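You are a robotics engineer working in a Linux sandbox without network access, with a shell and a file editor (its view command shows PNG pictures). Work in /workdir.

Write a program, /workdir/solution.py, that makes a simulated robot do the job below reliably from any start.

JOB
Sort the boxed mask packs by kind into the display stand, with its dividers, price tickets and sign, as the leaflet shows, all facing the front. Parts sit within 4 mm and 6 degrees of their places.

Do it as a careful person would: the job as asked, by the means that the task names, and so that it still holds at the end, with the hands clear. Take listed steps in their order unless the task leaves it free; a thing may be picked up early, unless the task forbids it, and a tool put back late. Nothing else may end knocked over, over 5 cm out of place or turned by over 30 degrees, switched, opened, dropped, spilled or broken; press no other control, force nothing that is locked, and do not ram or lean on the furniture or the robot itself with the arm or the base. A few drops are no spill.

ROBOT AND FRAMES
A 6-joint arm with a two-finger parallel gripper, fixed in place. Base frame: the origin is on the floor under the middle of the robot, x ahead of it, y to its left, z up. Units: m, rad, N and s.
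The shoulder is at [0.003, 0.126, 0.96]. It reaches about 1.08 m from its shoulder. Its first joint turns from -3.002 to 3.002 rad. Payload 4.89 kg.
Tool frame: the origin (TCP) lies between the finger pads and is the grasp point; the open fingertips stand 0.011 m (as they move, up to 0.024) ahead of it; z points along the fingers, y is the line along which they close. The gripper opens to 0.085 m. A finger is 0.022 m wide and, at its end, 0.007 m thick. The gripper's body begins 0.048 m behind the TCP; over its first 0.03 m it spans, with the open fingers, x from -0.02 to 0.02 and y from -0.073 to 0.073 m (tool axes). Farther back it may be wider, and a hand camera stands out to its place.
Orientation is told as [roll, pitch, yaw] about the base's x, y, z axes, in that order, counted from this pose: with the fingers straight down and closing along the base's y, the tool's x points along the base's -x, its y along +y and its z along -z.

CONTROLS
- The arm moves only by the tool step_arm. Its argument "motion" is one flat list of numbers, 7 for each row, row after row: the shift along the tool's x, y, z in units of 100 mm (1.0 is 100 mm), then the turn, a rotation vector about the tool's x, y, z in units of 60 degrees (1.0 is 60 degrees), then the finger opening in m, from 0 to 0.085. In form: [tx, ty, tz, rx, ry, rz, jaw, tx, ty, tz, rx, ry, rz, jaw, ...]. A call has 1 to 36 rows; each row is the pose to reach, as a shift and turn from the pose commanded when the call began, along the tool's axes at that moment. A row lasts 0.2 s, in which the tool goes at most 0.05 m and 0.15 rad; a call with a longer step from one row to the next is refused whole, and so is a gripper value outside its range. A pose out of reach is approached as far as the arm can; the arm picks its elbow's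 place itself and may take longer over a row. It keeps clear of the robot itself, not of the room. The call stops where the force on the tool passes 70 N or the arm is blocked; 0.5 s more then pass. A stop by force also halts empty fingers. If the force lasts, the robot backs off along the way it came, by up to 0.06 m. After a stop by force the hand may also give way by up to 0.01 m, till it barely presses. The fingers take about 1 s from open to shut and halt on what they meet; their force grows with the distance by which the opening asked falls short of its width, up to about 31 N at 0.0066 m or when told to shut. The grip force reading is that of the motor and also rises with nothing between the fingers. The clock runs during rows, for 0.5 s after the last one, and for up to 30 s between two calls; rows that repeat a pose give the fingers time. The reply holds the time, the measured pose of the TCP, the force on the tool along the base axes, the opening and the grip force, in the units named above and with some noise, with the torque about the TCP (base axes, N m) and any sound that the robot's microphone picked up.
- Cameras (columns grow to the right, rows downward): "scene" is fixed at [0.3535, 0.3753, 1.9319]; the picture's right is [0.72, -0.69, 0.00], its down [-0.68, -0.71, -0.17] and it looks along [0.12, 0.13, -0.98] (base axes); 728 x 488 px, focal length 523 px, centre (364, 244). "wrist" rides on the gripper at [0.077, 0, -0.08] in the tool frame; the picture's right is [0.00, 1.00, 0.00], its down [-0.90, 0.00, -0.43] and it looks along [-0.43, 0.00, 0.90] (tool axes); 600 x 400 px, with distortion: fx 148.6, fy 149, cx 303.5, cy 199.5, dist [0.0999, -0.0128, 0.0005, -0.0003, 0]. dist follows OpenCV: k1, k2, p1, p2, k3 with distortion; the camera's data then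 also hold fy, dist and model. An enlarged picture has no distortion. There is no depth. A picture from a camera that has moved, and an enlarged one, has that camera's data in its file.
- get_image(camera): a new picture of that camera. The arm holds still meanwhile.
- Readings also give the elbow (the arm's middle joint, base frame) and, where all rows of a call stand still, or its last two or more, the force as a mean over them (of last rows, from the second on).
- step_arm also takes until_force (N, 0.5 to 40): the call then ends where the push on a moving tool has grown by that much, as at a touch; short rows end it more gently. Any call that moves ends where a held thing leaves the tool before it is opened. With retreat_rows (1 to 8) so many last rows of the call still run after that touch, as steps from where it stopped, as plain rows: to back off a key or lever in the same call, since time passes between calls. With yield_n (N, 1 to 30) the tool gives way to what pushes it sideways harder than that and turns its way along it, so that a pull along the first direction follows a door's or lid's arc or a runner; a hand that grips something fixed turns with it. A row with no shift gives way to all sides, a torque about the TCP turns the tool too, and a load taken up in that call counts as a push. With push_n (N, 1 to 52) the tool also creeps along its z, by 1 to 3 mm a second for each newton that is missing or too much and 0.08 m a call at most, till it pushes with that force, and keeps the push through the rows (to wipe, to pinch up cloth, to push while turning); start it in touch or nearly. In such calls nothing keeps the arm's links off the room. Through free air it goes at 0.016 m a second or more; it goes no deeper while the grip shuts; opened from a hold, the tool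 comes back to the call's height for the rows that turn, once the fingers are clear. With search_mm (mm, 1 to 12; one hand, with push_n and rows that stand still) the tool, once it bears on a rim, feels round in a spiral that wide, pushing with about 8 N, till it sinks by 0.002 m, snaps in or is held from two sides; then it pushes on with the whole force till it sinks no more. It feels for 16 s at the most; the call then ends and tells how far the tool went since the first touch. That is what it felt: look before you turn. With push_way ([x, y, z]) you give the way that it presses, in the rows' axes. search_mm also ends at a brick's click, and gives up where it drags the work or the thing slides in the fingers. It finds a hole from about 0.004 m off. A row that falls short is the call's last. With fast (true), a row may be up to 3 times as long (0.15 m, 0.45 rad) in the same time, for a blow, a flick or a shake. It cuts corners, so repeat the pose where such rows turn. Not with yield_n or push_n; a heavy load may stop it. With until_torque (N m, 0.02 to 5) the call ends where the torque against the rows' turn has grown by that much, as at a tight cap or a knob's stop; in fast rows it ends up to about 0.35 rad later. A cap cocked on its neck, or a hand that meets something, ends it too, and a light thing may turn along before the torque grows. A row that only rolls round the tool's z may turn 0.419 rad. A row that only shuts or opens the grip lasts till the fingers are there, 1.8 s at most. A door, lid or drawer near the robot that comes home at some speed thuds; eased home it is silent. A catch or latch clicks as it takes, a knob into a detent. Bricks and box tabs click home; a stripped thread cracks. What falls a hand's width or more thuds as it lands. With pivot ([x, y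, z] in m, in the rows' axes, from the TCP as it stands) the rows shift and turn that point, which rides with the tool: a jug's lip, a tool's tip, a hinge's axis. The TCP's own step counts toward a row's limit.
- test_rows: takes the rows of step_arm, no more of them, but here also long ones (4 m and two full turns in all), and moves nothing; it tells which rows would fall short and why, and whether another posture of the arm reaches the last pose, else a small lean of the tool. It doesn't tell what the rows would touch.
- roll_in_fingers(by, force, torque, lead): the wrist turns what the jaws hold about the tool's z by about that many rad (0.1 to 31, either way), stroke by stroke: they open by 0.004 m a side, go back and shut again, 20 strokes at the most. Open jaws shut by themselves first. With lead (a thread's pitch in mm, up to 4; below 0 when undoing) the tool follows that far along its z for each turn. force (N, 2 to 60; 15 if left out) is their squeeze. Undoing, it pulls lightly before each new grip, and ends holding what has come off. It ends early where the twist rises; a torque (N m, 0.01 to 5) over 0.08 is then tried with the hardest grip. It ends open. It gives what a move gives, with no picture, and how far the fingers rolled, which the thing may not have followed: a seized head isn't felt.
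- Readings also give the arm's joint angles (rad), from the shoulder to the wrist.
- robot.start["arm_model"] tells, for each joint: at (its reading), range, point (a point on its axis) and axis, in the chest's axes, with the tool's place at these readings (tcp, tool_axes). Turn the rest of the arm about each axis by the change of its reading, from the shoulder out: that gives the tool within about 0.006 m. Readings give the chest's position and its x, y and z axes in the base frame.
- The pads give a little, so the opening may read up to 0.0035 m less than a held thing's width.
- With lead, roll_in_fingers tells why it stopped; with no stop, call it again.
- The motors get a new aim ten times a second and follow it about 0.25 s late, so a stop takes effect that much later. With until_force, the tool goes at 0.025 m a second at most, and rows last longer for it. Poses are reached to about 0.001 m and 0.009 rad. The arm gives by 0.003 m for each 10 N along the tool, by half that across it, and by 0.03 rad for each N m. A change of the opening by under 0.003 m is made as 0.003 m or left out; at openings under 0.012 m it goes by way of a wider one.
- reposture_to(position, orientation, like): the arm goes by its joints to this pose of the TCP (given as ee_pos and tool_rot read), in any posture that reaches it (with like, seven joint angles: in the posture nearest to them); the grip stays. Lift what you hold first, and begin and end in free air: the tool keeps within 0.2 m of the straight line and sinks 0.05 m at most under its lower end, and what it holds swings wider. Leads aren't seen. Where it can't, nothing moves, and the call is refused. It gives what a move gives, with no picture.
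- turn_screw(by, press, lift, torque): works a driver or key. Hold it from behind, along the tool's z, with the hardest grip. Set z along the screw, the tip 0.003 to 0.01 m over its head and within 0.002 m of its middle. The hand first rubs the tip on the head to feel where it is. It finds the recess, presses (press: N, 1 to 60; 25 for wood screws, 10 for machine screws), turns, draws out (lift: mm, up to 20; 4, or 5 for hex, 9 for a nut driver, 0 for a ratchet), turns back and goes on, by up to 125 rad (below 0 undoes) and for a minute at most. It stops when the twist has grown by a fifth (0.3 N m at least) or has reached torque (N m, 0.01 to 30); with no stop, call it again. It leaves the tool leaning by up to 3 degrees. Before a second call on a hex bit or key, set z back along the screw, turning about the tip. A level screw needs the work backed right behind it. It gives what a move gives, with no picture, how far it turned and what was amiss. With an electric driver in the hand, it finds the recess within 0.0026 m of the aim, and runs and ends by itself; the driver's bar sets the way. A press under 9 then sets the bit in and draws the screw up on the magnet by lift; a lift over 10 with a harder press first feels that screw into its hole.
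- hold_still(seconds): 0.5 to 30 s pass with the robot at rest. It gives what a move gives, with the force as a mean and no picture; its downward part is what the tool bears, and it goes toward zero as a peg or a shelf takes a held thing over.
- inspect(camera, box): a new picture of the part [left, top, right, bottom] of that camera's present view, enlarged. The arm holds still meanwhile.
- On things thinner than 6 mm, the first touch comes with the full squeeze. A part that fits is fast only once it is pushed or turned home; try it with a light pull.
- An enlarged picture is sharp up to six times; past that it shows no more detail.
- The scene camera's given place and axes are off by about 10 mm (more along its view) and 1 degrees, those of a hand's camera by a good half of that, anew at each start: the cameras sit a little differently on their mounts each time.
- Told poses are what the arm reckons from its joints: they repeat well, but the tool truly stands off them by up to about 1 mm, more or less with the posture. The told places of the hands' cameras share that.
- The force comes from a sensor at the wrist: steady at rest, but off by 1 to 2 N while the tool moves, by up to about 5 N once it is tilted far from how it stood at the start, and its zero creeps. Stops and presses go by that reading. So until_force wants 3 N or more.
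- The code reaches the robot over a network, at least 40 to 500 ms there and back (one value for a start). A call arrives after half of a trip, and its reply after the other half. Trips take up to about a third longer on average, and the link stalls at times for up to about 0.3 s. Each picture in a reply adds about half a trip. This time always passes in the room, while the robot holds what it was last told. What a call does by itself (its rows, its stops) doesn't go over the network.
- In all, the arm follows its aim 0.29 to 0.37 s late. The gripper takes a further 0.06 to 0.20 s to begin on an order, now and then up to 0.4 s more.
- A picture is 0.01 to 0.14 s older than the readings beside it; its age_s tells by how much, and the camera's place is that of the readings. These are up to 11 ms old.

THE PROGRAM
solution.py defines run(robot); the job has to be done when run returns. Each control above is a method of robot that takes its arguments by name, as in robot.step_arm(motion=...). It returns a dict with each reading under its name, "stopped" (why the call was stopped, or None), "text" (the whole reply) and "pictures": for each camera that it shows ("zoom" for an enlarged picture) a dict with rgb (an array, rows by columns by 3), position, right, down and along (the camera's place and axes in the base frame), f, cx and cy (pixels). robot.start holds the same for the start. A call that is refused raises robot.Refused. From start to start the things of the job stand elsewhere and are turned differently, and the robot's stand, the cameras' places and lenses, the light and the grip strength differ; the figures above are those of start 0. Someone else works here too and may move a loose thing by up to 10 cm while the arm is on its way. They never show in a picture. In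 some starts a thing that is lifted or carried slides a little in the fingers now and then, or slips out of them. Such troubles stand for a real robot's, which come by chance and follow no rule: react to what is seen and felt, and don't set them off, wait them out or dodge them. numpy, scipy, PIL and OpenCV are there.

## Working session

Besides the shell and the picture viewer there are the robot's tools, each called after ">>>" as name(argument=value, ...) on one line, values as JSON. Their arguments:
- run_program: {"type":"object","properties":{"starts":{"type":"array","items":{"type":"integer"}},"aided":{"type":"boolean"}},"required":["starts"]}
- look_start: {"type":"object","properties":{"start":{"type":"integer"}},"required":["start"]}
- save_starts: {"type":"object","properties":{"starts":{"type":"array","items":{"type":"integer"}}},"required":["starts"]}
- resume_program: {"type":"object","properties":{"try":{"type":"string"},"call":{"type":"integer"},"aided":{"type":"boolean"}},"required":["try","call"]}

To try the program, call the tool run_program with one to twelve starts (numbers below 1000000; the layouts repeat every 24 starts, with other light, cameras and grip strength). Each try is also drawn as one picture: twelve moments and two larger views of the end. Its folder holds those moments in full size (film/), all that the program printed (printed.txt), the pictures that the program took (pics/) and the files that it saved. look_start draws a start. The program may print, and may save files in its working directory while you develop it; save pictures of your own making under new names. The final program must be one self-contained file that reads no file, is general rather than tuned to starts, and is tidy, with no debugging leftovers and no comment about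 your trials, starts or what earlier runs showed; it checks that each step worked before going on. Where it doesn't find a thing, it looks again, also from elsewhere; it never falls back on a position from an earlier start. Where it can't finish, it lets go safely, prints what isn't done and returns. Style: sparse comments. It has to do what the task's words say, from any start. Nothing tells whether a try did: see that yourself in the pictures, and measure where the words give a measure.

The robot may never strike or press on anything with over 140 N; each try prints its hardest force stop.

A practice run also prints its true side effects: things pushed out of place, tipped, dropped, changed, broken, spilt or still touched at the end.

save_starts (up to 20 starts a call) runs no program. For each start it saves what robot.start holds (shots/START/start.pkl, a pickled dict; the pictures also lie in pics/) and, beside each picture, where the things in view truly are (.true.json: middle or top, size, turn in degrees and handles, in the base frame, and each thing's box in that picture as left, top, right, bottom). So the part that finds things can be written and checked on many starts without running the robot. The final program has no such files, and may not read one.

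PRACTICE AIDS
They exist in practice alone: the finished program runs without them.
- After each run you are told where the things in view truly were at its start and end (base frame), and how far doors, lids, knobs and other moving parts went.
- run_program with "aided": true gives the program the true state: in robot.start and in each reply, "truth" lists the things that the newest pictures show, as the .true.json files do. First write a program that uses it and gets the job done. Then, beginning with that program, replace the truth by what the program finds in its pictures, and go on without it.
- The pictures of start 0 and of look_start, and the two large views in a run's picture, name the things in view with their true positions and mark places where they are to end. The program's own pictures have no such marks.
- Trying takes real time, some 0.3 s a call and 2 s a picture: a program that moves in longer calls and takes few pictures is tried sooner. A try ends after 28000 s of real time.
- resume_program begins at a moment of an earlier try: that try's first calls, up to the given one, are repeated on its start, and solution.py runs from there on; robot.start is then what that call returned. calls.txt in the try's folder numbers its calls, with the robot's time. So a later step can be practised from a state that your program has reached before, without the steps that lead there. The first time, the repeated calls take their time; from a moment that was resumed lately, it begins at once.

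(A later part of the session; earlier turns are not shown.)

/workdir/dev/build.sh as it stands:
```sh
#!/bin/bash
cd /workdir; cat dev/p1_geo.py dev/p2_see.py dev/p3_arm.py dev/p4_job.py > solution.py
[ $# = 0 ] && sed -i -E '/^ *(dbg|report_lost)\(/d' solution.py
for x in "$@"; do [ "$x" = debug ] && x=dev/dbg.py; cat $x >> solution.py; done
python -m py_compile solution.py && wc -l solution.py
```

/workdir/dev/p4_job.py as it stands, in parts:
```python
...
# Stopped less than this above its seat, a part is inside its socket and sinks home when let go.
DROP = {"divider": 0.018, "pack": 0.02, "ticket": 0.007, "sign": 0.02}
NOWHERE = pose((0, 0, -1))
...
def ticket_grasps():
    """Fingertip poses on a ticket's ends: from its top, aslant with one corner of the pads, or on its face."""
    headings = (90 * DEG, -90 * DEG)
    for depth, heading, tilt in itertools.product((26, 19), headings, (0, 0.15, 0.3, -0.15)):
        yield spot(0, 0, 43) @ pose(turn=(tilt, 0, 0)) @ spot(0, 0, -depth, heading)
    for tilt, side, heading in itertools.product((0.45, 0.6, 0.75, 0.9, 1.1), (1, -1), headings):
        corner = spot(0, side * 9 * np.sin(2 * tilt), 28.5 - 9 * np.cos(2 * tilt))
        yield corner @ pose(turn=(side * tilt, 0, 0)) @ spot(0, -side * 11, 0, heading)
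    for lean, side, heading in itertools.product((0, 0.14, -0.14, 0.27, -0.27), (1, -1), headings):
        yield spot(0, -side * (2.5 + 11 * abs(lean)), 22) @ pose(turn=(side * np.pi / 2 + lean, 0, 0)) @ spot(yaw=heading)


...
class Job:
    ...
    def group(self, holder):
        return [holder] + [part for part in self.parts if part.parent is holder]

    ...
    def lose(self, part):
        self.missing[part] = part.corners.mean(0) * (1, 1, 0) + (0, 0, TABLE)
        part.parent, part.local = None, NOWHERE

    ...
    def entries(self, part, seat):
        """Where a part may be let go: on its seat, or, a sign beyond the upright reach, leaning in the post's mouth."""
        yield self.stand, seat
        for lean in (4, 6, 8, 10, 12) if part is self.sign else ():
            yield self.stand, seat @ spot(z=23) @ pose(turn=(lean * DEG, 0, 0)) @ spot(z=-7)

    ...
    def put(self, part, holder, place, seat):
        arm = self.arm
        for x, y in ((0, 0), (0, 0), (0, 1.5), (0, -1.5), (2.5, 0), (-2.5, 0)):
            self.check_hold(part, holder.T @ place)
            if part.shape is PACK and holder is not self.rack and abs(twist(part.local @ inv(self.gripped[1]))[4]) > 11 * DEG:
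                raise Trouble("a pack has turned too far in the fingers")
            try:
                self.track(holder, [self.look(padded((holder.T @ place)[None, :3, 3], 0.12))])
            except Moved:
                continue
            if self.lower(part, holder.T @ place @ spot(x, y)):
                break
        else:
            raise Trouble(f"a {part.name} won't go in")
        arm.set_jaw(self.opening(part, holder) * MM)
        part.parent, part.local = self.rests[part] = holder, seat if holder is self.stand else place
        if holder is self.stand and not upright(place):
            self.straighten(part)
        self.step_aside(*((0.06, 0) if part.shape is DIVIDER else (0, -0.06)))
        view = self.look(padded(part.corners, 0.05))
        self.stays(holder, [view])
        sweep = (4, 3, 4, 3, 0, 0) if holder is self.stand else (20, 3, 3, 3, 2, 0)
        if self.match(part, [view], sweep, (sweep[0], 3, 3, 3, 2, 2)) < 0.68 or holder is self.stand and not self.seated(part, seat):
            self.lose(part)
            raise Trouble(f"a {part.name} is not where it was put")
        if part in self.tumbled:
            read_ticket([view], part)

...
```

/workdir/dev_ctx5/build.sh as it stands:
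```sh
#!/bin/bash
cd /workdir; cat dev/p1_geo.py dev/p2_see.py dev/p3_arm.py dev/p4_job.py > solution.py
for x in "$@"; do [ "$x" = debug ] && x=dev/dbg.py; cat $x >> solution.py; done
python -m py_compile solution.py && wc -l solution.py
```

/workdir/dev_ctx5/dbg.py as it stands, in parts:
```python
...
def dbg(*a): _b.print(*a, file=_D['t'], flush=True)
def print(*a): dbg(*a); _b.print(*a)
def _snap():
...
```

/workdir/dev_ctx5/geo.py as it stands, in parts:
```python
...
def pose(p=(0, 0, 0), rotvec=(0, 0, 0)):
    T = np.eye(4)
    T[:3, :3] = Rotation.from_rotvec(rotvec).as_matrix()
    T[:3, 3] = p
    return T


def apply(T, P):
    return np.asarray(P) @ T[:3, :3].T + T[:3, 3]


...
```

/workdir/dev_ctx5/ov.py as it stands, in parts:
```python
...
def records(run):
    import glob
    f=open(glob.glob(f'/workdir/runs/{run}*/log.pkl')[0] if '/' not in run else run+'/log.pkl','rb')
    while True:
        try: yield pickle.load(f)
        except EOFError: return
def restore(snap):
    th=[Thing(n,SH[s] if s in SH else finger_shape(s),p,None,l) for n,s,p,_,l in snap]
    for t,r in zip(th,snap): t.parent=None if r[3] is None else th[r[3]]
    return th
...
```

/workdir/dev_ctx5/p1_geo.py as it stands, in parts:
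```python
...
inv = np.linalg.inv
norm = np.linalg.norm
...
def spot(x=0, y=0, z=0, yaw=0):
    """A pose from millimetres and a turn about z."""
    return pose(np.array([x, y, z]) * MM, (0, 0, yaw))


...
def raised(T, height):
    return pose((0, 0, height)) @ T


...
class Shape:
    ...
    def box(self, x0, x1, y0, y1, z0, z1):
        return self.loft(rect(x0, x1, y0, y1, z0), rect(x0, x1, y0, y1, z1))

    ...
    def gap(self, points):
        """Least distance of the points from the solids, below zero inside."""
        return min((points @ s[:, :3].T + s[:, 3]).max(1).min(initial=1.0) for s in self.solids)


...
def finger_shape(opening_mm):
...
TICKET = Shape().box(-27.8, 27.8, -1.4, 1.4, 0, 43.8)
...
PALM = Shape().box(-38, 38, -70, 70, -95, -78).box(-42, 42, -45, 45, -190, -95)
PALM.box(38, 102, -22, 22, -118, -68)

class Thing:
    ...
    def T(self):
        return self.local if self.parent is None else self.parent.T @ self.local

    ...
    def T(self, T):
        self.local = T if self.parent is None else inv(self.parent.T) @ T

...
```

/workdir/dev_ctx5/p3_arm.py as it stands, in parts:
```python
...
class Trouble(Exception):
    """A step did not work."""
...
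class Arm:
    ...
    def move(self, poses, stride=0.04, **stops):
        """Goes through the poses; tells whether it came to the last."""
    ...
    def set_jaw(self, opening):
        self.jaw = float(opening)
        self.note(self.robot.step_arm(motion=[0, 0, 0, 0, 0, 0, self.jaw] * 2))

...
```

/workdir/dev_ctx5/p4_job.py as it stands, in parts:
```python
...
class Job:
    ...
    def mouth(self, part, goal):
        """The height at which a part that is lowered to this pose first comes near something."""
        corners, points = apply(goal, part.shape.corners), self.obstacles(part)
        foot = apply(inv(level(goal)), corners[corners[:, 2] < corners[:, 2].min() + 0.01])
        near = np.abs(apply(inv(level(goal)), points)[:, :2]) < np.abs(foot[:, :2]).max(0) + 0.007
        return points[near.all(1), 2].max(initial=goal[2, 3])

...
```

>>> run_program(starts=[45,26,27,28,29,30,32,33], aided=true)

```text
start 45: the program ran to its end; ended at 896 s after 417 calls; force stops 0; side effects: none; picture: runs/021_start45/film.png
truly, at the start (base frame, m): mask display stand middle [0.456, 0.685, 0.835], turned -38.0 degrees; lane divider middle [0.225, 0.616, 0.803], turned -142.0 degrees; lane divider middle [0.299, 0.522, 0.803], turned -142.0 degrees; lane divider middle [0.373, 0.427, 0.803], turned -142.0 degrees; black price ticket middle [0.297, 0.463, 0.769], turned -52.0 degrees; green price ticket middle [0.186, 0.605, 0.769], turned -52.0 degrees; white price ticket middle [0.352, 0.392, 0.769], turned -52.0 degrees; pink price ticket middle [0.241, 0.534, 0.769], turned -52.0 degrees; mask sign middle [0.329, 0.545, 0.791], turned -52.0 degrees; boxed kids mask pack middle [0.074, 0.754, 0.811], turned -34.0 degrees; boxed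 cloth mask pack middle [0.099, 0.79, 0.811], turned -34.0 degrees; boxed pale mask pack middle [0.123, 0.825, 0.811], turned -34.0 degrees; boxed cloth mask pack middle [0.147, 0.861, 0.811], turned 146.0 degrees; boxed kids mask pack middle [0.171, 0.897, 0.811], turned -34.0 degrees; boxed cloth mask pack middle [0.195, 0.932, 0.811], turned -34.0 degrees; boxed pink mask pack middle [0.546, 0.291, 0.811], turned -32.0 degrees
truly, at the end (base frame, m): mask display stand middle [0.456, 0.685, 0.835], turned -38.0 degrees; lane divider middle [0.377, 0.75, 0.804], turned -37.0 degrees; lane divider middle [0.458, 0.687, 0.804], turned -38.0 degrees; lane divider middle [0.538, 0.624, 0.804], turned -38.0 degrees; black price ticket middle [0.286, 0.715, 0.772], turned -38.0 degrees; green price ticket middle [0.365, 0.652, 0.772], turned -38.0 degrees; white price ticket middle [0.445, 0.59, 0.772], turned -38.0 degrees; pink price ticket middle [0.527, 0.526, 0.772], turned -38.0 degrees; mask sign middle [0.506, 0.748, 0.947], turned -38.0 degrees; boxed kids mask pack middle [0.418, 0.717, 0.837], turned -38.0 degrees; boxed cloth mask pack middle [0.361, 0.811, 0.859], turned -37.0 degrees; boxed pale mask pack middle [0.497, 0.655, 0.837], turned -37.0 degrees; boxed cloth mask pack middle [0.313, 0.751, 0.815], turned -38.0 degrees; boxed kids mask pack middle [0.394, 0.688, 0.815], turned -38.0 degrees; boxed cloth mask pack middle [0.337, 0.783, 0.837], turned -38.0 degrees; boxed pink mask pack middle [0.6, 0.623, 0.859], turned -37.0 degrees
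a pack is not where it was put
a ticket slipped out of the fingers
real 1046s cpu 40s calls 417 views 136 robot time 896.3

start 26: the program ran to its end; ended at 817 s after 395 calls; force stops 0; side effects: none; picture: runs/021_start26/film.png
truly, at the start (base frame, m): mask display stand middle [0.382, 0.68, 0.835], turned -42.0 degrees; lane divider middle [0.168, 0.637, 0.803], turned -138.0 degrees; lane divider middle [0.248, 0.547, 0.803], turned -138.0 degrees; lane divider middle [0.328, 0.458, 0.803], turned -138.0 degrees; black price ticket middle [0.25, 0.489, 0.769], turned -48.0 degrees; green price ticket middle [0.129, 0.622, 0.769], turned -48.0 degrees; white price ticket middle [0.31, 0.422, 0.769], turned -48.0 degrees; pink price ticket middle [0.19, 0.556, 0.769], turned -48.0 degrees; mask sign middle [0.276, 0.573, 0.791], turned -48.0 degrees; boxed kids mask pack middle [0.058, 0.776, 0.811], turned -36.0 degrees; boxed cloth mask pack middle [0.083, 0.811, 0.811], turned -36.0 degrees; boxed pale mask pack middle [0.108, 0.846, 0.811], turned -36.0 degrees; boxed cloth mask pack middle [0.133, 0.881, 0.811], turned 144.0 degrees; boxed kids mask pack middle [0.158, 0.916, 0.811], turned -36.0 degrees; boxed cloth mask pack middle [0.184, 0.951, 0.811], turned -36.0 degrees; boxed pink mask pack middle [0.492, 0.363, 0.811], turned -44.0 degrees
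truly, at the end (base frame, m): mask display stand middle [0.382, 0.68, 0.835], turned -42.0 degrees; lane divider middle [0.308, 0.751, 0.804], turned -42.0 degrees; lane divider middle [0.383, 0.682, 0.804], turned -42.0 degrees; lane divider middle [0.46, 0.615, 0.804], turned -42.0 degrees; black price ticket middle [0.213, 0.722, 0.772], turned -42.0 degrees; green price ticket middle [0.29, 0.654, 0.772], turned -42.0 degrees; white price ticket middle [0.365, 0.587, 0.772], turned -42.0 degrees; pink price ticket middle [0.442, 0.518, 0.772], turned -42.0 degrees; mask sign middle [0.436, 0.742, 0.947], turned -41.0 degrees; boxed kids mask pack middle [0.345, 0.717, 0.837], turned -42.0 degrees; boxed cloth mask pack middle [0.294, 0.813, 0.859], turned -42.0 degrees; boxed pale mask pack middle [0.422, 0.648, 0.837], turned -41.0 degrees; boxed cloth mask pack middle [0.243, 0.757, 0.815], turned -42.0 degrees; boxed kids mask pack middle [0.321, 0.689, 0.815], turned -42.0 degrees; boxed cloth mask pack middle [0.269, 0.785, 0.837], turned -41.0 degrees; boxed pink mask pack middle [0.522, 0.608, 0.859], turned -42.0 degrees
real 943s cpu 37s calls 395 views 127 robot time 817.3

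start 27: the program ran to its end; ended at 862 s after 395 calls; force stops 0; side effects: none; picture: runs/021_start27/film.png
truly, at the start (base frame, m): mask display stand middle [0.528, 0.602, 0.835], turned -42.0 degrees; lane divider middle [0.297, 0.562, 0.803], turned -135.0 degrees; lane divider middle [0.381, 0.476, 0.803], turned -135.0 degrees; lane divider middle [0.466, 0.391, 0.803], turned -135.0 degrees; black price ticket middle [0.386, 0.418, 0.769], turned -45.0 degrees; green price ticket middle [0.259, 0.546, 0.769], turned -45.0 degrees; white price ticket middle [0.449, 0.354, 0.769], turned -45.0 degrees; pink price ticket middle [0.323, 0.482, 0.769], turned -45.0 degrees; mask sign middle [0.408, 0.503, 0.791], turned -45.0 degrees; boxed kids mask pack middle [0.195, 0.713, 0.811], turned -38.0 degrees; boxed cloth mask pack middle [0.222, 0.747, 0.811], turned -38.0 degrees; boxed pale mask pack middle [0.249, 0.78, 0.811], turned -38.0 degrees; boxed cloth mask pack middle [0.276, 0.814, 0.811], turned 142.0 degrees; boxed kids mask pack middle [0.302, 0.848, 0.811], turned -38.0 degrees; boxed cloth mask pack middle [0.329, 0.881, 0.811], turned -38.0 degrees; boxed pink mask pack middle [0.62, 0.29, 0.811], turned -51.0 degrees
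truly, at the end (base frame, m): mask display stand middle [0.528, 0.602, 0.835], turned -42.0 degrees; lane divider middle [0.454, 0.673, 0.804], turned -42.0 degrees; lane divider middle [0.529, 0.604, 0.804], turned -42.0 degrees; lane divider middle [0.607, 0.537, 0.804], turned -42.0 degrees; black price ticket middle [0.36, 0.644, 0.772], turned -42.0 degrees; green price ticket middle [0.436, 0.576, 0.772], turned -42.0 degrees; white price ticket middle [0.512, 0.508, 0.772], turned -42.0 degrees; pink price ticket middle [0.588, 0.44, 0.772], turned -41.0 degrees; mask sign middle [0.582, 0.663, 0.947], turned -42.0 degrees; boxed kids mask pack middle [0.517, 0.667, 0.859], turned -42.0 degrees; boxed cloth mask pack middle [0.44, 0.734, 0.859], turned -42.0 degrees; boxed pale mask pack middle [0.594, 0.598, 0.859], turned -42.0 degrees; boxed cloth mask pack middle [0.39, 0.678, 0.815], turned -42.0 degrees; boxed kids mask pack middle [0.468, 0.611, 0.815], turned -42.0 degrees; boxed cloth mask pack middle [0.415, 0.706, 0.837], turned -42.0 degrees; boxed pink mask pack middle [0.67, 0.532, 0.859], turned -42.0 degrees
real 1003s cpu 36s calls 395 views 127 robot time 862.3

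start 28: the program ran to its end; ended at 863 s after 393 calls; force stops 0; side effects: none; picture: runs/021_start28/film.png
truly, at the start (base frame, m): mask display stand middle [0.417, 0.641, 0.835], turned -52.0 degrees; lane divider middle [0.156, 0.568, 0.803], turned -137.0 degrees; lane divider middle [0.238, 0.481, 0.803], turned -137.0 degrees; lane divider middle [0.321, 0.393, 0.803], turned -137.0 degrees; black price ticket middle [0.242, 0.422, 0.769], turned -47.0 degrees; green price ticket middle [0.118, 0.553, 0.769], turned -47.0 degrees; white price ticket middle [0.303, 0.356, 0.769], turned -47.0 degrees; pink price ticket middle [0.18, 0.487, 0.769], turned -47.0 degrees; mask sign middle [0.266, 0.507, 0.791], turned -47.0 degrees; boxed kids mask pack middle [0.023, 0.733, 0.811], turned -44.0 degrees; boxed cloth mask pack middle [0.053, 0.763, 0.811], turned -44.0 degrees; boxed pale mask pack middle [0.084, 0.794, 0.811], turned -44.0 degrees; boxed cloth mask pack middle [0.114, 0.825, 0.811], turned 136.0 degrees; boxed kids mask pack middle [0.144, 0.855, 0.811], turned -44.0 degrees; boxed cloth mask pack middle [0.174, 0.886, 0.811], turned -44.0 degrees; boxed pink mask pack middle [0.49, 0.295, 0.811], turned -53.0 degrees
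truly, at the end (base frame, m): mask display stand middle [0.417, 0.641, 0.835], turned -52.0 degrees; lane divider middle [0.356, 0.723, 0.804], turned -52.0 degrees; lane divider middle [0.42, 0.642, 0.804], turned -52.0 degrees; lane divider middle [0.483, 0.562, 0.804], turned -52.0 degrees; black price ticket middle [0.259, 0.711, 0.772], turned -52.0 degrees; green price ticket middle [0.322, 0.631, 0.772], turned -52.0 degrees; white price ticket middle [0.385, 0.55, 0.772], turned -52.0 degrees; pink price ticket middle [0.448, 0.471, 0.772], turned -52.0 degrees; mask sign middle [0.482, 0.691, 0.947], turned -52.0 degrees; boxed kids mask pack middle [0.388, 0.682, 0.837], turned -52.0 degrees; boxed cloth mask pack middle [0.355, 0.787, 0.859], turned -51.0 degrees; boxed pale mask pack middle [0.451, 0.601, 0.837], turned -52.0 degrees; boxed cloth mask pack middle [0.295, 0.74, 0.815], turned -51.0 degrees; boxed kids mask pack middle [0.359, 0.658, 0.815], turned -51.0 degrees; boxed cloth mask pack middle [0.325, 0.763, 0.837], turned -52.0 degrees; boxed pink mask pack middle [0.543, 0.544, 0.859], turned -52.0 degrees
real 990s cpu 35s calls 393 views 127 robot time 862.6

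start 29: the program ran to its end; ended at 752 s after 395 calls; force stops 0; side effects: none; picture: runs/021_start29/film.png
truly, at the start (base frame, m): mask display stand middle [0.442, 0.671, 0.835], turned -46.0 degrees; lane divider middle [0.205, 0.608, 0.803], turned -135.0 degrees; lane divider middle [0.29, 0.523, 0.803], turned -135.0 degrees; lane divider middle [0.375, 0.438, 0.803], turned -135.0 degrees; black price ticket middle [0.295, 0.465, 0.769], turned -45.0 degrees; green price ticket middle [0.168, 0.592, 0.769], turned -45.0 degrees; white price ticket middle [0.359, 0.401, 0.769], turned -45.0 degrees; pink price ticket middle [0.231, 0.528, 0.769], turned -45.0 degrees; mask sign middle [0.317, 0.55, 0.791], turned -45.0 degrees; boxed kids mask pack middle [0.065, 0.765, 0.811], turned -53.0 degrees; boxed cloth mask pack middle [0.099, 0.791, 0.811], turned -53.0 degrees; boxed pale mask pack middle [0.134, 0.817, 0.811], turned -53.0 degrees; boxed cloth mask pack middle [0.168, 0.843, 0.811], turned 127.0 degrees; boxed kids mask pack middle [0.202, 0.869, 0.811], turned -53.0 degrees; boxed cloth mask pack middle [0.236, 0.895, 0.811], turned -53.0 degrees; boxed pink mask pack middle [0.514, 0.326, 0.811], turned -42.0 degrees
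truly, at the end (base frame, m): mask display stand middle [0.442, 0.671, 0.835], turned -46.0 degrees; lane divider middle [0.373, 0.747, 0.804], turned -46.0 degrees; lane divider middle [0.444, 0.673, 0.804], turned -46.0 degrees; lane divider middle [0.515, 0.6, 0.804], turned -46.0 degrees; black price ticket middle [0.278, 0.726, 0.772], turned -46.0 degrees; green price ticket middle [0.349, 0.652, 0.772], turned -46.0 degrees; white price ticket middle [0.419, 0.578, 0.772], turned -46.0 degrees; pink price ticket middle [0.489, 0.504, 0.772], turned -46.0 degrees; mask sign middle [0.501, 0.728, 0.947], turned -47.0 degrees; boxed kids mask pack middle [0.408, 0.71, 0.837], turned -46.0 degrees; boxed cloth mask pack middle [0.364, 0.811, 0.859], turned -46.0 degrees; boxed pale mask pack middle [0.48, 0.636, 0.837], turned -47.0 degrees; boxed cloth mask pack middle [0.311, 0.758, 0.815], turned -46.0 degrees; boxed kids mask pack middle [0.381, 0.684, 0.815], turned -46.0 degrees; boxed cloth mask pack middle [0.338, 0.783, 0.837], turned -47.0 degrees; boxed pink mask pack middle [0.578, 0.589, 0.859], turned -46.0 degrees
real 884s cpu 36s calls 395 views 127 robot time 752.4

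start 30: the program ran to its end; ended at 787 s after 393 calls; force stops 0; side effects: none; picture: runs/021_start30/film.png
truly, at the start (base frame, m): mask display stand middle [0.489, 0.58, 0.835], turned -48.0 degrees; lane divider middle [0.269, 0.538, 0.803], turned -138.0 degrees; lane divider middle [0.348, 0.448, 0.803], turned -138.0 degrees; lane divider middle [0.428, 0.358, 0.803], turned -138.0 degrees; black price ticket middle [0.35, 0.389, 0.769], turned -48.0 degrees; green price ticket middle [0.23, 0.524, 0.769], turned -48.0 degrees; white price ticket middle [0.409, 0.322, 0.769], turned -48.0 degrees; pink price ticket middle [0.29, 0.457, 0.769], turned -48.0 degrees; mask sign middle [0.377, 0.473, 0.791], turned -48.0 degrees; boxed kids mask pack middle [0.147, 0.682, 0.811], turned -50.0 degrees; boxed cloth mask pack middle [0.18, 0.71, 0.811], turned -50.0 degrees; boxed pale mask pack middle [0.213, 0.737, 0.811], turned -50.0 degrees; boxed cloth mask pack middle [0.246, 0.764, 0.811], turned 130.0 degrees; boxed kids mask pack middle [0.28, 0.792, 0.811], turned -50.0 degrees; boxed cloth mask pack middle [0.313, 0.819, 0.811], turned -50.0 degrees; boxed pink mask pack middle [0.601, 0.236, 0.811], turned -46.0 degrees
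truly, at the end (base frame, m): mask display stand middle [0.489, 0.58, 0.835], turned -48.0 degrees; lane divider middle [0.423, 0.658, 0.804], turned -48.0 degrees; lane divider middle [0.492, 0.583, 0.804], turned -48.0 degrees; lane divider middle [0.561, 0.507, 0.804], turned -48.0 degrees; black price ticket middle [0.326, 0.641, 0.772], turned -48.0 degrees; green price ticket middle [0.395, 0.564, 0.772], turned -48.0 degrees; white price ticket middle [0.463, 0.488, 0.772], turned -48.0 degrees; pink price ticket middle [0.531, 0.413, 0.772], turned -48.0 degrees; mask sign middle [0.55, 0.635, 0.947], turned -48.0 degrees; boxed kids mask pack middle [0.487, 0.647, 0.859], turned -48.0 degrees; boxed cloth mask pack middle [0.418, 0.722, 0.859], turned -48.0 degrees; boxed pale mask pack middle [0.553, 0.57, 0.859], turned -48.0 degrees; boxed cloth mask pack middle [0.36, 0.672, 0.815], turned -48.0 degrees; boxed kids mask pack middle [0.429, 0.595, 0.815], turned -48.0 degrees; boxed cloth mask pack middle [0.39, 0.696, 0.837], turned -48.0 degrees; boxed pink mask pack middle [0.622, 0.495, 0.859], turned -48.0 degrees
real 937s cpu 36s calls 393 views 127 robot time 787.3

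start 32: the program ran to its end; ended at 967 s after 457 calls; force stops 0; side effects: none; picture: runs/021_start32/film.png
truly, at the start (base frame, m): mask display stand middle [0.558, 0.585, 0.835], turned -46.0 degrees; lane divider middle [0.346, 0.537, 0.803], turned -135.0 degrees; lane divider middle [0.431, 0.453, 0.803], turned -135.0 degrees; lane divider middle [0.516, 0.368, 0.803], turned -135.0 degrees; black price ticket middle [0.436, 0.394, 0.769], turned -45.0 degrees; green price ticket middle [0.309, 0.521, 0.769], turned -45.0 degrees; white price ticket middle [0.5, 0.33, 0.769], turned -45.0 degrees; pink price ticket middle [0.373, 0.457, 0.769], turned -45.0 degrees; mask sign middle [0.458, 0.479, 0.791], turned -45.0 degrees; boxed kids mask pack middle [0.229, 0.682, 0.811], turned -39.0 degrees; boxed cloth mask pack middle [0.256, 0.715, 0.811], turned -39.0 degrees; boxed pale mask pack middle [0.283, 0.749, 0.811], turned -39.0 degrees; boxed cloth mask pack middle [0.31, 0.782, 0.811], turned 141.0 degrees; boxed kids mask pack middle [0.336, 0.816, 0.811], turned -39.0 degrees; boxed cloth mask pack middle [0.363, 0.85, 0.811], turned -39.0 degrees; boxed pink mask pack middle [0.652, 0.232, 0.811], turned -45.0 degrees
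truly, at the end (base frame, m): mask display stand middle [0.558, 0.585, 0.835], turned -46.0 degrees; lane divider middle [0.488, 0.66, 0.804], turned -46.0 degrees; lane divider middle [0.631, 0.515, 0.804], turned -45.0 degrees; lane divider middle [0.56, 0.587, 0.804], turned -46.0 degrees; black price ticket middle [0.393, 0.638, 0.772], turned -46.0 degrees; green price ticket middle [0.464, 0.565, 0.772], turned -46.0 degrees; white price ticket middle [0.536, 0.492, 0.772], turned -45.0 degrees; pink price ticket middle [0.608, 0.419, 0.772], turned -45.0 degrees; mask sign middle [0.616, 0.642, 0.947], turned -46.0 degrees; boxed kids mask pack middle [0.551, 0.649, 0.859], turned -45.0 degrees; boxed cloth mask pack middle [0.479, 0.723, 0.859], turned -45.0 degrees; boxed pale mask pack middle [0.622, 0.578, 0.859], turned -45.0 degrees; boxed cloth mask pack middle [0.426, 0.669, 0.815], turned -46.0 degrees; boxed kids mask pack middle [0.496, 0.596, 0.815], turned -46.0 degrees; boxed cloth mask pack middle [0.454, 0.696, 0.837], turned -46.0 degrees; boxed pink mask pack middle [0.695, 0.505, 0.859], turned -45.0 degrees
a divider slipped out of the fingers
a pack is not where it was put
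a pack is not where it was put
a ticket slipped out of the fingers
a ticket slipped out of the fingers
real 1139s cpu 60s calls 457 views 151 robot time 967.2

start 33: the program ran to its end; ended at 805 s after 410 calls; force stops 0; side effects: none; picture: runs/021_start33/film.png
truly, at the start (base frame, m): mask display stand middle [0.451, 0.678, 0.835], turned -42.0 degrees; lane divider middle [0.231, 0.629, 0.803], turned -134.0 degrees; lane divider middle [0.317, 0.545, 0.803], turned -134.0 degrees; lane divider middle [0.403, 0.461, 0.803], turned -134.0 degrees; black price ticket middle [0.323, 0.486, 0.769], turned -44.0 degrees; green price ticket middle [0.194, 0.612, 0.769], turned -44.0 degrees; white price ticket middle [0.387, 0.424, 0.769], turned -44.0 degrees; pink price ticket middle [0.258, 0.549, 0.769], turned -44.0 degrees; mask sign middle [0.343, 0.572, 0.791], turned -44.0 degrees; boxed kids mask pack middle [0.132, 0.778, 0.811], turned -45.0 degrees; boxed cloth mask pack middle [0.163, 0.809, 0.811], turned -45.0 degrees; boxed pale mask pack middle [0.193, 0.839, 0.811], turned -45.0 degrees; boxed cloth mask pack middle [0.223, 0.87, 0.811], turned 135.0 degrees; boxed kids mask pack middle [0.254, 0.9, 0.811], turned -45.0 degrees; boxed cloth mask pack middle [0.284, 0.931, 0.811], turned -45.0 degrees; boxed pink mask pack middle [0.576, 0.344, 0.811], turned -36.0 degrees
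truly, at the end (base frame, m): mask display stand middle [0.451, 0.678, 0.835], turned -42.0 degrees; lane divider middle [0.377, 0.749, 0.804], turned -42.0 degrees; lane divider middle [0.452, 0.68, 0.804], turned -42.0 degrees; lane divider middle [0.528, 0.612, 0.804], turned -42.0 degrees; black price ticket middle [0.283, 0.722, 0.772], turned -43.0 degrees; green price ticket middle [0.358, 0.653, 0.772], turned -43.0 degrees; white price ticket middle [0.434, 0.585, 0.772], turned -42.0 degrees; pink price ticket middle [0.509, 0.516, 0.772], turned -42.0 degrees; mask sign middle [0.506, 0.739, 0.947], turned -42.0 degrees; boxed kids mask pack middle [0.415, 0.715, 0.837], turned -42.0 degrees; boxed cloth mask pack middle [0.365, 0.812, 0.859], turned -43.0 degrees; boxed pale mask pack middle [0.49, 0.646, 0.837], turned -42.0 degrees; boxed cloth mask pack middle [0.313, 0.755, 0.815], turned -42.0 degrees; boxed kids mask pack middle [0.388, 0.686, 0.815], turned -42.0 degrees; boxed cloth mask pack middle [0.34, 0.784, 0.837], turned -42.0 degrees; boxed pink mask pack middle [0.591, 0.606, 0.859], turned -43.0 degrees
real 959s cpu 38s calls 410 views 133 robot time 804.5
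```

```bash
cd /workdir; cp -r dev dev_021
cat > dev/events.py <<'E'
# events.py RUN [starts]: everything that wasn't plain, one line per start
import sys,re,glob
for d in sorted(glob.glob(f'/workdir/runs/{sys.argv[1]}_*')):
    if sys.argv[2:] and d.split('start')[1] not in sys.argv[2:]: continue
    o=''; cur=''; said=False
    def add(t):
        global o,said
        o+=('' if said else ' |'+cur)+' '+t; said=True
    for l in open(d+'/dbg.txt'):
        w=l.split(); num=lambda s:[float(x) for x in re.findall(r'-?\d+\.?\d*(?:e[+-]\d+)?',s)]
        if l.startswith('==='): cur=w[1][:3]+w[2][:2]+('' if w[3]=='stand' else '>'+w[3]); said=False
        elif l.startswith('gauge'):
            a=num(l)
            if abs(a[0])>3.2 or abs(a[1])>1.3 or a[2]<1.3: add(f'g{a[0]:g}/{a[1]:g}/{a[2]:g}')
        elif l.startswith('   print slide'):
            a=num(l)
            if max(abs(a[0]),abs(a[2]),abs(a[4]))>1.5 or a[6]<0.8: add(f'p{a[0]:g}/{a[2]:g}/{a[4]:g}/{a[6]:g}')
        elif l.startswith('seated'):
            a=num(l)
            if abs(a[2])>3: add(f's{a[2]:.0f}'+(f'({a[6]:g},{a[7]:g},{a[8]:g})' if len(a)>8 and abs(a[6])<30 else ''))
        elif l.startswith('   found'): add(f'found {w[1]} {w[2]}')
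        elif l[0] not in ' [' and not l.startswith(('grip','scene','mount','real','LOST')): add('"'+l.strip()[:45]+'"')
    print(d[14:],o)
E
python dev/events.py 021; grep -B5 "not where it was put" runs/021_start45/dbg.txt runs/021_start32/dbg.txt | cut -d- -f2- | cut -c1-130 | grep -v "mouth\|call\|stand1"
```

```text
021_start26  |pacpa g4/0.2/3.6 |ticcl s6(-0.8,0.8,0.2) |ticki s6(0.3,0.9,-0.1) |ticpa s5(-0.6,0.6,0.3) |ticpi s7(0.1,0.1,0.5)
021_start27  |paccl g-3.5/-0.3/2.1 |ticcl s6(0.9,-0.4,-0.6) |ticki s5(1.4,-0.3,0.3) |ticpa s6(1,-0.2,-0.5) |ticpi s6(1,-0.6,0.4)
021_start28  |ticcl s5(1.4,-0.3,0.2) |ticki s5(1,0.2,0.5) |ticpi s7(1,-0.7,1.1)
021_start29  |ticcl s6(0.5,-0.7,-0.3) |ticki s4(0.4,-0,0.4) |ticpa s6(0.3,-1.1,0.3) |ticpi s6(0.5,-0.4,0.3)
021_start30  |divdi g-2.5/4.5/3.2 s5(2.4,-1.2,-5.7) |packi g4/-0.2/3.8 |ticcl p0.4/6/0.4/0.98 |ticki s6(1.3,0.6,0.4) |ticpa s6(0.6,0.3,-0.5) |ticpi s6(0.5,0.6,0.4)
021_start32  |divdi "a divider slipped out of the fingers" found 0.87 rack |paccl g3.5/0.2/2.8 "a pack is not where it was put" found 0.87 stand |pacpa "a pack is not where it was put" found 0.79 stand |ticcl s7(0.9,-0.9,-0.2) |ticki s7(1,-1.2,-0.4) s7(0.6,-1.5,-0) s7(1.3,-1.6,0) "a ticket slipped out of the fingers" found 0.99 stand |ticpa s9(0.6,-0.9,0.7) s7(0.8,-1,0.1) s8(0.5,-0.8,0.5) s7(0.5,-1.3,-0.1) "a ticket slipped out of the fingers" found 1.02 stand |ticpi s6(0.9,-1,0.8)
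021_start33  |divdi s44(0.4,0.8,-1) |ticcl s6(-1,1.6,0.8) |ticki s7(-0.5,0.2,0.4) s7(0,-0.6,0.8) |ticpa s7(-1.4,0.4,-0.2) |ticpi s6(-0.3,-0.6,1)
021_start45  |divdi s43(-1.1,-1.2,-0.1) |packi g-3.5/-0.1/3.1 |packi g-3.5/0/2.3 s4(1.9,-1.1,-4) |packi s3(2.3,-38.8,-26.2) |pacpa g9/0.2/3.3 s4 |pacpa g4.5/0.4/3.2 "a pack is not where it was put" found 0.85 stand |ticcl s5(1.4,-0.9,0.1) |ticpa "a ticket slipped out of the fingers" found 1.03 stand |ticpi s6(1.5,-0.8,-0.1) |sigsi g-3.5/0.3/3.7 s4(1.7,-1.4,-3.2)
seated [ 0.4  0.  -0.3  0.1 -0.1  0.1]  TRUE-EST 0.4 -39.2 -23.1 0.4 tilt 0/0.3
   [v87 align pack18 f=233] 0.63 d=-1.0 -0.9 0.3 -0.3 0.3 0.6
   colour pack pale 0.9
runs/021_start45/dbg.txt:a pack is not where it was put
-
seated [ 1.1 -0.1  0.3 -0.2 -0.2 -0. ]  TRUE-EST 1.3 -1.5 -0.0 -0.4 tilt 0/0.1
   [v39 align pack17 f=286] 0.68 d=2.5 3.3 -0.7 1.3 -1.0 -0.4 TRUE-EST 0.7 -2.5 -0.3 -0.1 tilt 0/1.7
   colour pack cloth 1.0
runs/021_start32/dbg.txt:a pack is not where it was put
-
seated [-0.4 -0.3 -0.3 -0.1 -0.1  0.1]  TRUE-EST 0.8 -0.7 -0.8 0.4 tilt 0/0.2
   [v90 align pack16 f=232] 0.59 d=-0.8 -0.5 0.5 0.1 -0.2 0.1 TRUE-EST 1.0 -0.2 -1.2 0.7 tilt 0/0.2
runs/021_start32/dbg.txt:a pack is not where it was put
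```

```bash
cd /workdir; grep -A12 "=== ticket kids" runs/021_start29/dbg.txt | cut -c1-140 | sed -n 4,11p; cat > tmp/q.py <<'E'
import sys,re; sys.path.insert(0,'/workdir/dev')
from ov import *
for run in sys.argv[1:]:
  prev=None; snap=None
  for r in records(run):
    if r[0]=='view': snap=r[5]
    if r[0]!='call' or r[2]!='step_arm': continue
    o=r[4]
    if r[3].get('until_force') and abs(prev['gripper_width']-0.056)<0.002:
        S=restore(snap)[1].T[:3,:3]; m=np.array(r[3]['motion']).reshape(-1,7); row=re.search(r'row (\d+)',o['stopped'] or '')
        print(r[1],'rows',len(m),'stop',row and row[1],'plan %.1f'%(100*norm(m[-1,:3])),'row at %.1f'%(100*norm(m[int(row[1])-1,:3])) if row else '','went %.1f'%(1000*(prev['ee_pos'][2]-o['ee_pos'][2])),'dt %.1f'%(o['time_s']-prev['time_s']),'F',np.round((np.array(o['contact_force'])-prev['contact_force'])@S,1),'T',np.round((np.array(o['torque'])-prev['torque'])@S,2),o['gripper_width'])
    prev=o
E
python tmp/q.py 021_start29 021_start32 017_start9
```

```text
grip 0.0559 [-0.4 -0.8  0.3]
   print slide [ 0.   0.   0.   0.  -0.2  0. ] 0.96  TRUE-EST -0.0 -0.5 0.0 -0.4 tilt 0/0.1
   [v110 align stand1 f=295] 0.84 d=-0.4 0.4 0.6 0.2 0.1 0.2 TRUE-EST 0.1 -0.0 -0.6 0.3 tilt 0/0.2
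   <call 342 t=662.1 F=[-0.6, -0.6, 0.7] stopped in row 15: the force on the tool changed by as much as was asked; the commanded pose now li
   mouth False -7 [-0.6 -0.6  0.7]
seated [ 0.4  0.6  4.3  0.4 -0.1 -0.2]  TRUE-EST 0.4 -0.0 0.4 -0.5 tilt 0/0.6
   HELD t=663.4 w=0.0641 z=0.015  TRUE-EST 0.4 -0.1 -4.8 0.5 tilt 0/0.6
   [v111 align stand1 f=719] 0.75 d=0.2 -0.9 1.9 0.1 -0.0 -0.1 TRUE-EST 0.1 0.7 -1.9 0.4 tilt 0/0.1
327 rows 15 stop 14 plan 36.8 row at 36.8 went 30.3 dt 3.4 F [-0.3 -0.4  0.3] T [ 0.06 -0.02  0.01] 0.0559
342 rows 15 stop 15 plan 35.3 row at 35.3 went 31.0 dt 3.6 F [-0.3 -0.1  0.8] T [-0.03 -0.05  0.03] 0.0559
357 rows 15 stop 14 plan 36.5 row at 36.5 went 30.7 dt 3.4 F [0.6 0.2 0.4] T [-0.    0.11  0.01] 0.0559
372 rows 15 stop 14 plan 36.0 row at 36.0 went 30.0 dt 3.4 F [-0.3 -0.   0.8] T [ 0.03 -0.04  0.02] 0.0559
354 rows 15 stop 14 plan 36.3 row at 36.3 went 29.3 dt 3.4 F [0.6 0.1 1.1] T [-0.    0.1   0.03] 0.056
369 rows 15 stop 14 plan 36.3 row at 36.3 went 29.0 dt 3.4 F [-0.   0.4  1. ] T [-0.03  0.01 -0.02] 0.056
374 rows 15 stop 14 plan 35.7 row at 35.7 went 28.7 dt 3.4 F [-1.1  0.3  1.2] T [-0.05 -0.12 -0.03] 0.056
379 rows 15 stop 14 plan 35.7 row at 35.7 went 28.6 dt 3.4 F [-0.   0.1  0.1] T [-0.01 -0.03  0.01] 0.056
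399 rows 15 stop 13 plan 36.0 row at 33.2 went 27.4 dt 3.2 F [ 0.3 -0.4 -0.3] T [ 0.03  0.04 -0.02] 0.056
404 rows 15 stop 14 plan 35.7 row at 35.7 went 28.5 dt 3.4 F [-0.3 -0.6  1. ] T [ 0.11 -0.09 -0.03] 0.056
409 rows 15 stop 13 plan 35.7 row at 33.0 went 27.9 dt 3.3 F [-0.3 -0.5  1. ] T [ 0.09 -0.04 -0.01] 0.056
414 rows 15 stop 14 plan 36.0 row at 36.0 went 28.7 dt 3.4 F [0.1 1.6 1.1] T [0.05 0.02 0.04] 0.056
434 rows 15 stop 15 plan 36.2 row at 36.2 went 30.6 dt 3.6 F [ 0.8  0.1 -0. ] T [0.01 0.11 0.06] 0.056
216 rows 14 stop None plan 42.1  went 41.8 dt 3.6 F [2.3 0.8 1.8] T [ 0.08 -0.05 -0.01] 0.056
228 rows 14 stop None plan 40.4  went 40.0 dt 3.6 F [-0.1  0.2  0.2] T [-0.02 -0.02 -0.03] 0.056
240 rows 14 stop None plan 41.8  went 41.5 dt 3.5 F [0.4 0.1 1.6] T [-0.01  0.06  0.03] 0.056
252 rows 14 stop None plan 41.5  went 41.5 dt 3.5 F [-0.   0.8 -0.3] T [ 0.02 -0.02  0.01] 0.056
```

```bash
cd /workdir; cat > tmp/q2.py <<'E'
import sys; sys.path.insert(0,'/workdir/dev')
from ov import *
V={r[1]:r for r in records('021_start29') if r[0]=='view'}
th=restore(V[110][5]); st=th[1]; t=[x for x in th if x.parent is th[0]][0]
for dz in (6,0,-4):
  T=st.T@spot(-51,-81,10+dz)@inv(t.local)
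  for x in th[1:]:
    if x is t: continue
    loc=apply(inv(T),apply(x.T,x.shape.points)); a,b=PALM.gap(loc),finger_shape(56).gap(loc)
    if min(a,b)<0.012: print(dz,x.name,x.paint,'palm %.1f fingers %.1f'%(a*1e3,b*1e3))
print(np.round(inv(st.T)@T,3))
E
python tmp/q2.py; python dev/ov.py 021_start29 tmp/a.png 2 0.8 108 109
```

```text
6 stand stand palm 67.7 fingers 10.3
6 pack pale palm 8.3 fingers 17.7
6 pack cloth palm 8.3 fingers 17.7
6 pack kids palm 8.3 fingers 17.6
0 stand stand palm 61.8 fingers 5.1
0 pack pale palm 8.3 fingers 18.0
0 pack cloth palm 8.4 fingers 18.0
0 pack kids palm 7.0 fingers 18.0
0 sign sign palm 7.5 fingers 63.5
-4 stand stand palm 59.5 fingers 1.3
-4 pack pale palm 8.3 fingers 17.9
-4 pack cloth palm 8.4 fingers 17.7
-4 pack kids palm 7.0 fingers 17.7
-4 sign sign palm 3.5 fingers 63.0
[[-0.    -1.     0.    -0.051]
 [-0.989  0.     0.147 -0.079]
 [-0.147  0.    -0.989  0.044]
 [ 0.     0.     0.     1.   ]]
```

View /workdir/tmp/a.png

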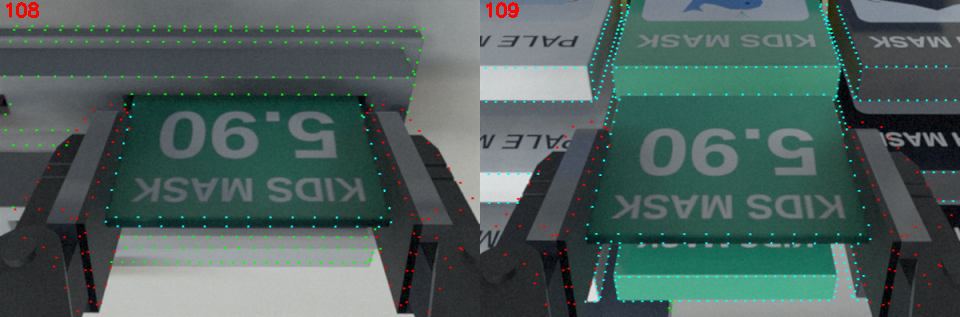

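```bash
cd /workdir; python - <<'E'
p='/workdir/dev/p1_geo.py'; s=open(p).read()
s=s.replace("PALM.box(38, 102, -22, 22, -118, -68)","PALM.box(-47, 0, -25, 25, -110, -83).box(38, 102, -22, 22, -118, -68)")
open(p,'w').write(s)
p='/workdir/dev/p4_job.py'; s=open(p).read()
s=s.replace("itertools.product((26, 19), headings, (0, 0.15, 0.3, -0.15))","itertools.product((25, 22, 19), headings, (0, 0.22, 0.3, -0.22))")
s=s.replace('''        """Where a part may be let go: on its seat, or, a sign beyond the upright reach, leaning in the post's mouth."""
        yield self.stand, seat
''','''        """Where a part may be let go so that it ends on its seat; a sign beyond the upright reach leans in the post."""
        yield self.stand, raised(seat, 0.004 * (part.shape is TICKET))
''')
s=s.replace('"ticket": 0.007','"ticket": 0.0035')
s=s.replace("(sweep[0], 3, 3, 3, 2, 2)) < 0.68","(sweep[0], 3, 3, 3, 2, 2)) < 0.55")
open(p,'w').write(s)
E
cat dev/t_plan.py | head -40
```

```text
import pickle,time,sys
exec(''.join(open(f'/workdir/dev/{p}.py').read() for p in ('p1_geo','p2_see','p3_arm','p4_job')))
def dbg(*a): pass
L=pickle.load(open('dev/layouts.pkl','rb'))
def mk(s):
    class R: start=pickle.load(open(f'shots/{s}/start.pkl','rb'))
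    j=Job(R)
    for h,(c,y) in zip(j.holders,L[s]): h.T=pose((c[0],c[1],TABLE),(0,0,y*DEG))
    for p,k in zip(j.packs+j.tickets,'kids cloth pale cloth kids cloth pink pale kids pink pale pink kids pink cloth pale'.split()): p.paint=k
    for i in (3,7): j.packs[i].local=j.packs[i].local@spot(yaw=np.pi)
    return j
def route(j,p,seat):
    o=''
    for _ in range(4):
        m=j.next_move(p,seat,0) or j.next_move(p,seat,2)
        if m is None: return o+'!!'
        h,pl,g=m
        o+=(('L' if g[0,0]<0 else 'R')+'%d'%round(-np.arcsin(g[0,2])/0.15)) if p.name!='ticket' else ('F' if g[1,0]<0 or g[2,0]>0.9 else 'B')+'%d'%round(np.arctan2(g[1,2],-g[2,2])/DEG)
        if h is j.stand: return o+('' if upright(pl) else '/%d'%round(np.arccos(pl[2,2])/DEG))
        o+='>'+h.name[0]+'>'; p.parent,p.local=h,pl
    return o+'??'
if __name__=='__main__':
  for s in map(int,sys.argv[1:]) if sys.argv[1:] else range(24):
    j=mk(s); o=f'{s}: '; t0=time.time(); seats={}
    for parts,seat in j.steps():
        parts=sorted((p for p in parts if p not in seats),key=lambda part: (part.local[0, 0] > 0, -norm(part.T[:2, 3])))
        p=next((p for p in parts if j.next_move(p,seat,0)),parts[0]); seats[p]=seat
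        r=route(j,p,seat)
        if r not in ('L0','R0'): o+=p.name[0]+(str(j.packs.index(p)) if p in j.packs else '')+r+' '
        p.parent,p.local=j.stand,seat
    print(o,f'{time.time()-t0:.0f}s')
```

```bash
cd /workdir; sed -i "s/%round(np.arctan2(g\[1,2\],-g\[2,2\])\/DEG)/%round(np.arctan2(g[1,2],-g[2,2])\/DEG)+'d%d'%round(62.9-g[2,3]*1000)/" dev/t_plan.py; timeout 550 python dev/t_plan.py | sed 's/p[0-9]*[LR]-*[0-9] //g; s/d[LR]-*[0-9] //g' | cut -c1-110
```

```text
0: tF13d25 tF13d25 tF13d25 tF13d25 sR3/8  3s
1: tF13d25 tF13d25 tF13d25 tF13d25  1s
2: tF13d25 tF13d25 tF13d25 tF13d25  2s
3: tF13d25 tF13d25 tF13d25 tF13d25  1s
4: tF13d25 tF13d25 tF13d19 tF13d25  1s
5: tF13d25 tF13d22 tF13d25 tF13d25  2s
6: tF13d25 tF13d25 tF13d25 tF13d25  1s
7: tF13d25 tF13d25 tF13d25 tF13d25  1s
8: tF13d25 tF13d25 tF13d25 tF13d25  1s
9: tF13d25 tF13d25 tF13d25 tF13d25  2s
10: tF13d25 tF13d22 tF13d25 tF13d25  2s
11: tF13d25 tF13d25 tF13d25 tF13d25  1s
12: tF13d25 tF13d25 tF13d25 tF13d25  1s
13: tF13d25 tF13d25 tF13d25 tF13d25  2s
14: tF13d19 tF13d19 tF13d25 tF13d25  2s
15: tF13d25 tF13d22 tF13d22 tF13d25 sR4  2s
16: tF13d25 tF13d25 tF13d22 tF13d25  2s
17: p3L-1>t>R3 tF13d25 tF13d19 tF13d22 tF13d25 sR2  4s
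18: tF13d25 tF13d25 tF13d25 tF13d25  2s
19: tF13d25 tF13d25 tF13d25 tF13d25  2s
20: tF13d25 tF13d25 tF13d25 tF13d25 sR2  2s
21: tF13d25 tF13d22 tF13d19 tF13d25  2s
22: tF13d25 tF13d25 tF13d25 tF13d25 sL5/6  2s
23: tF13d25 tF13d25 tF13d25 tF13d25  1s
```

```bash
cd /workdir; cat > dev/x_drop.py <<'E'

_rng = np.random.default_rng(int(_time.time() * 1e6) % 1000003); _done = set(); _rise0, _ch0 = Job.rise, Job.check_hold
_P = dict(ticket=0.5, pack=0.0, divider=0.0, sign=0.0); _mode = {}
def _drop(self, part, T, why):
    a = self.arm; _done.add(part); a.move([pose(_rng.normal(0, 0.001, 3)) @ T @ pose(turn=(0, _rng.normal(0, 0.08), 0))])
    a.set_jaw(a.width + 0.012); self.lose(part); raise Trouble(f"DROPPED {part.paint} {why}")
def _rise(self):
    for part in self.group(self.arm.hand)[1:]:
        if part not in _mode: _mode[part] = _rng.choice(('lift', 'lift', 'fly', 'down')) if _rng.random() < _P[part.name] else None
        if _mode[part] == 'lift' and part not in _done:
            h = _rng.uniform(0.04, 0.18); self.arm.move([raised(self.arm.hand.T, h)]); _drop(self, part, self.arm.hand.T, f'lift{h:.2f}')
    _rise0(self)
def _check(self, part, goal):
    if _mode.get(part) == 'fly' and part not in _done:
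        T = self.arm.hand.T; d = (goal[:3, 3] - part.T[:3, 3]) * (1, 1, 0) * _rng.uniform(0.1, 0.9); _drop(self, part, pose(d) @ T, 'fly')
    _ch0(self, part, goal)
    if _mode.get(part) == 'down' and part not in _done:
        h = _rng.uniform(0.04, 0.16); self.arm.move([raised(goal, h) @ inv(part.local)]); _drop(self, part, self.arm.hand.T, f'down{h:.2f}')
Job.rise, Job.check_hold = _rise, _check
_run2 = run
def run(robot):
    _run2(robot); raise SystemExit('stress build')
E
sed -i "s/^def print(\*a): dbg(\*a); _b.print(\*a)/def print(*a):\n    dbg(*a)\n    if str(a[0]).startswith(('real', 'Not in', 'Trace')) or 'Error' in str(a[0]): _b.print(*a)/" dev/dbg.py; sed -i "s/raise SystemExit('stress build')/raise RuntimeError('stress build')/" dev/x_drop.py
dev/build.sh debug dev/x_drop.py
```

```text
1496 solution.py
```

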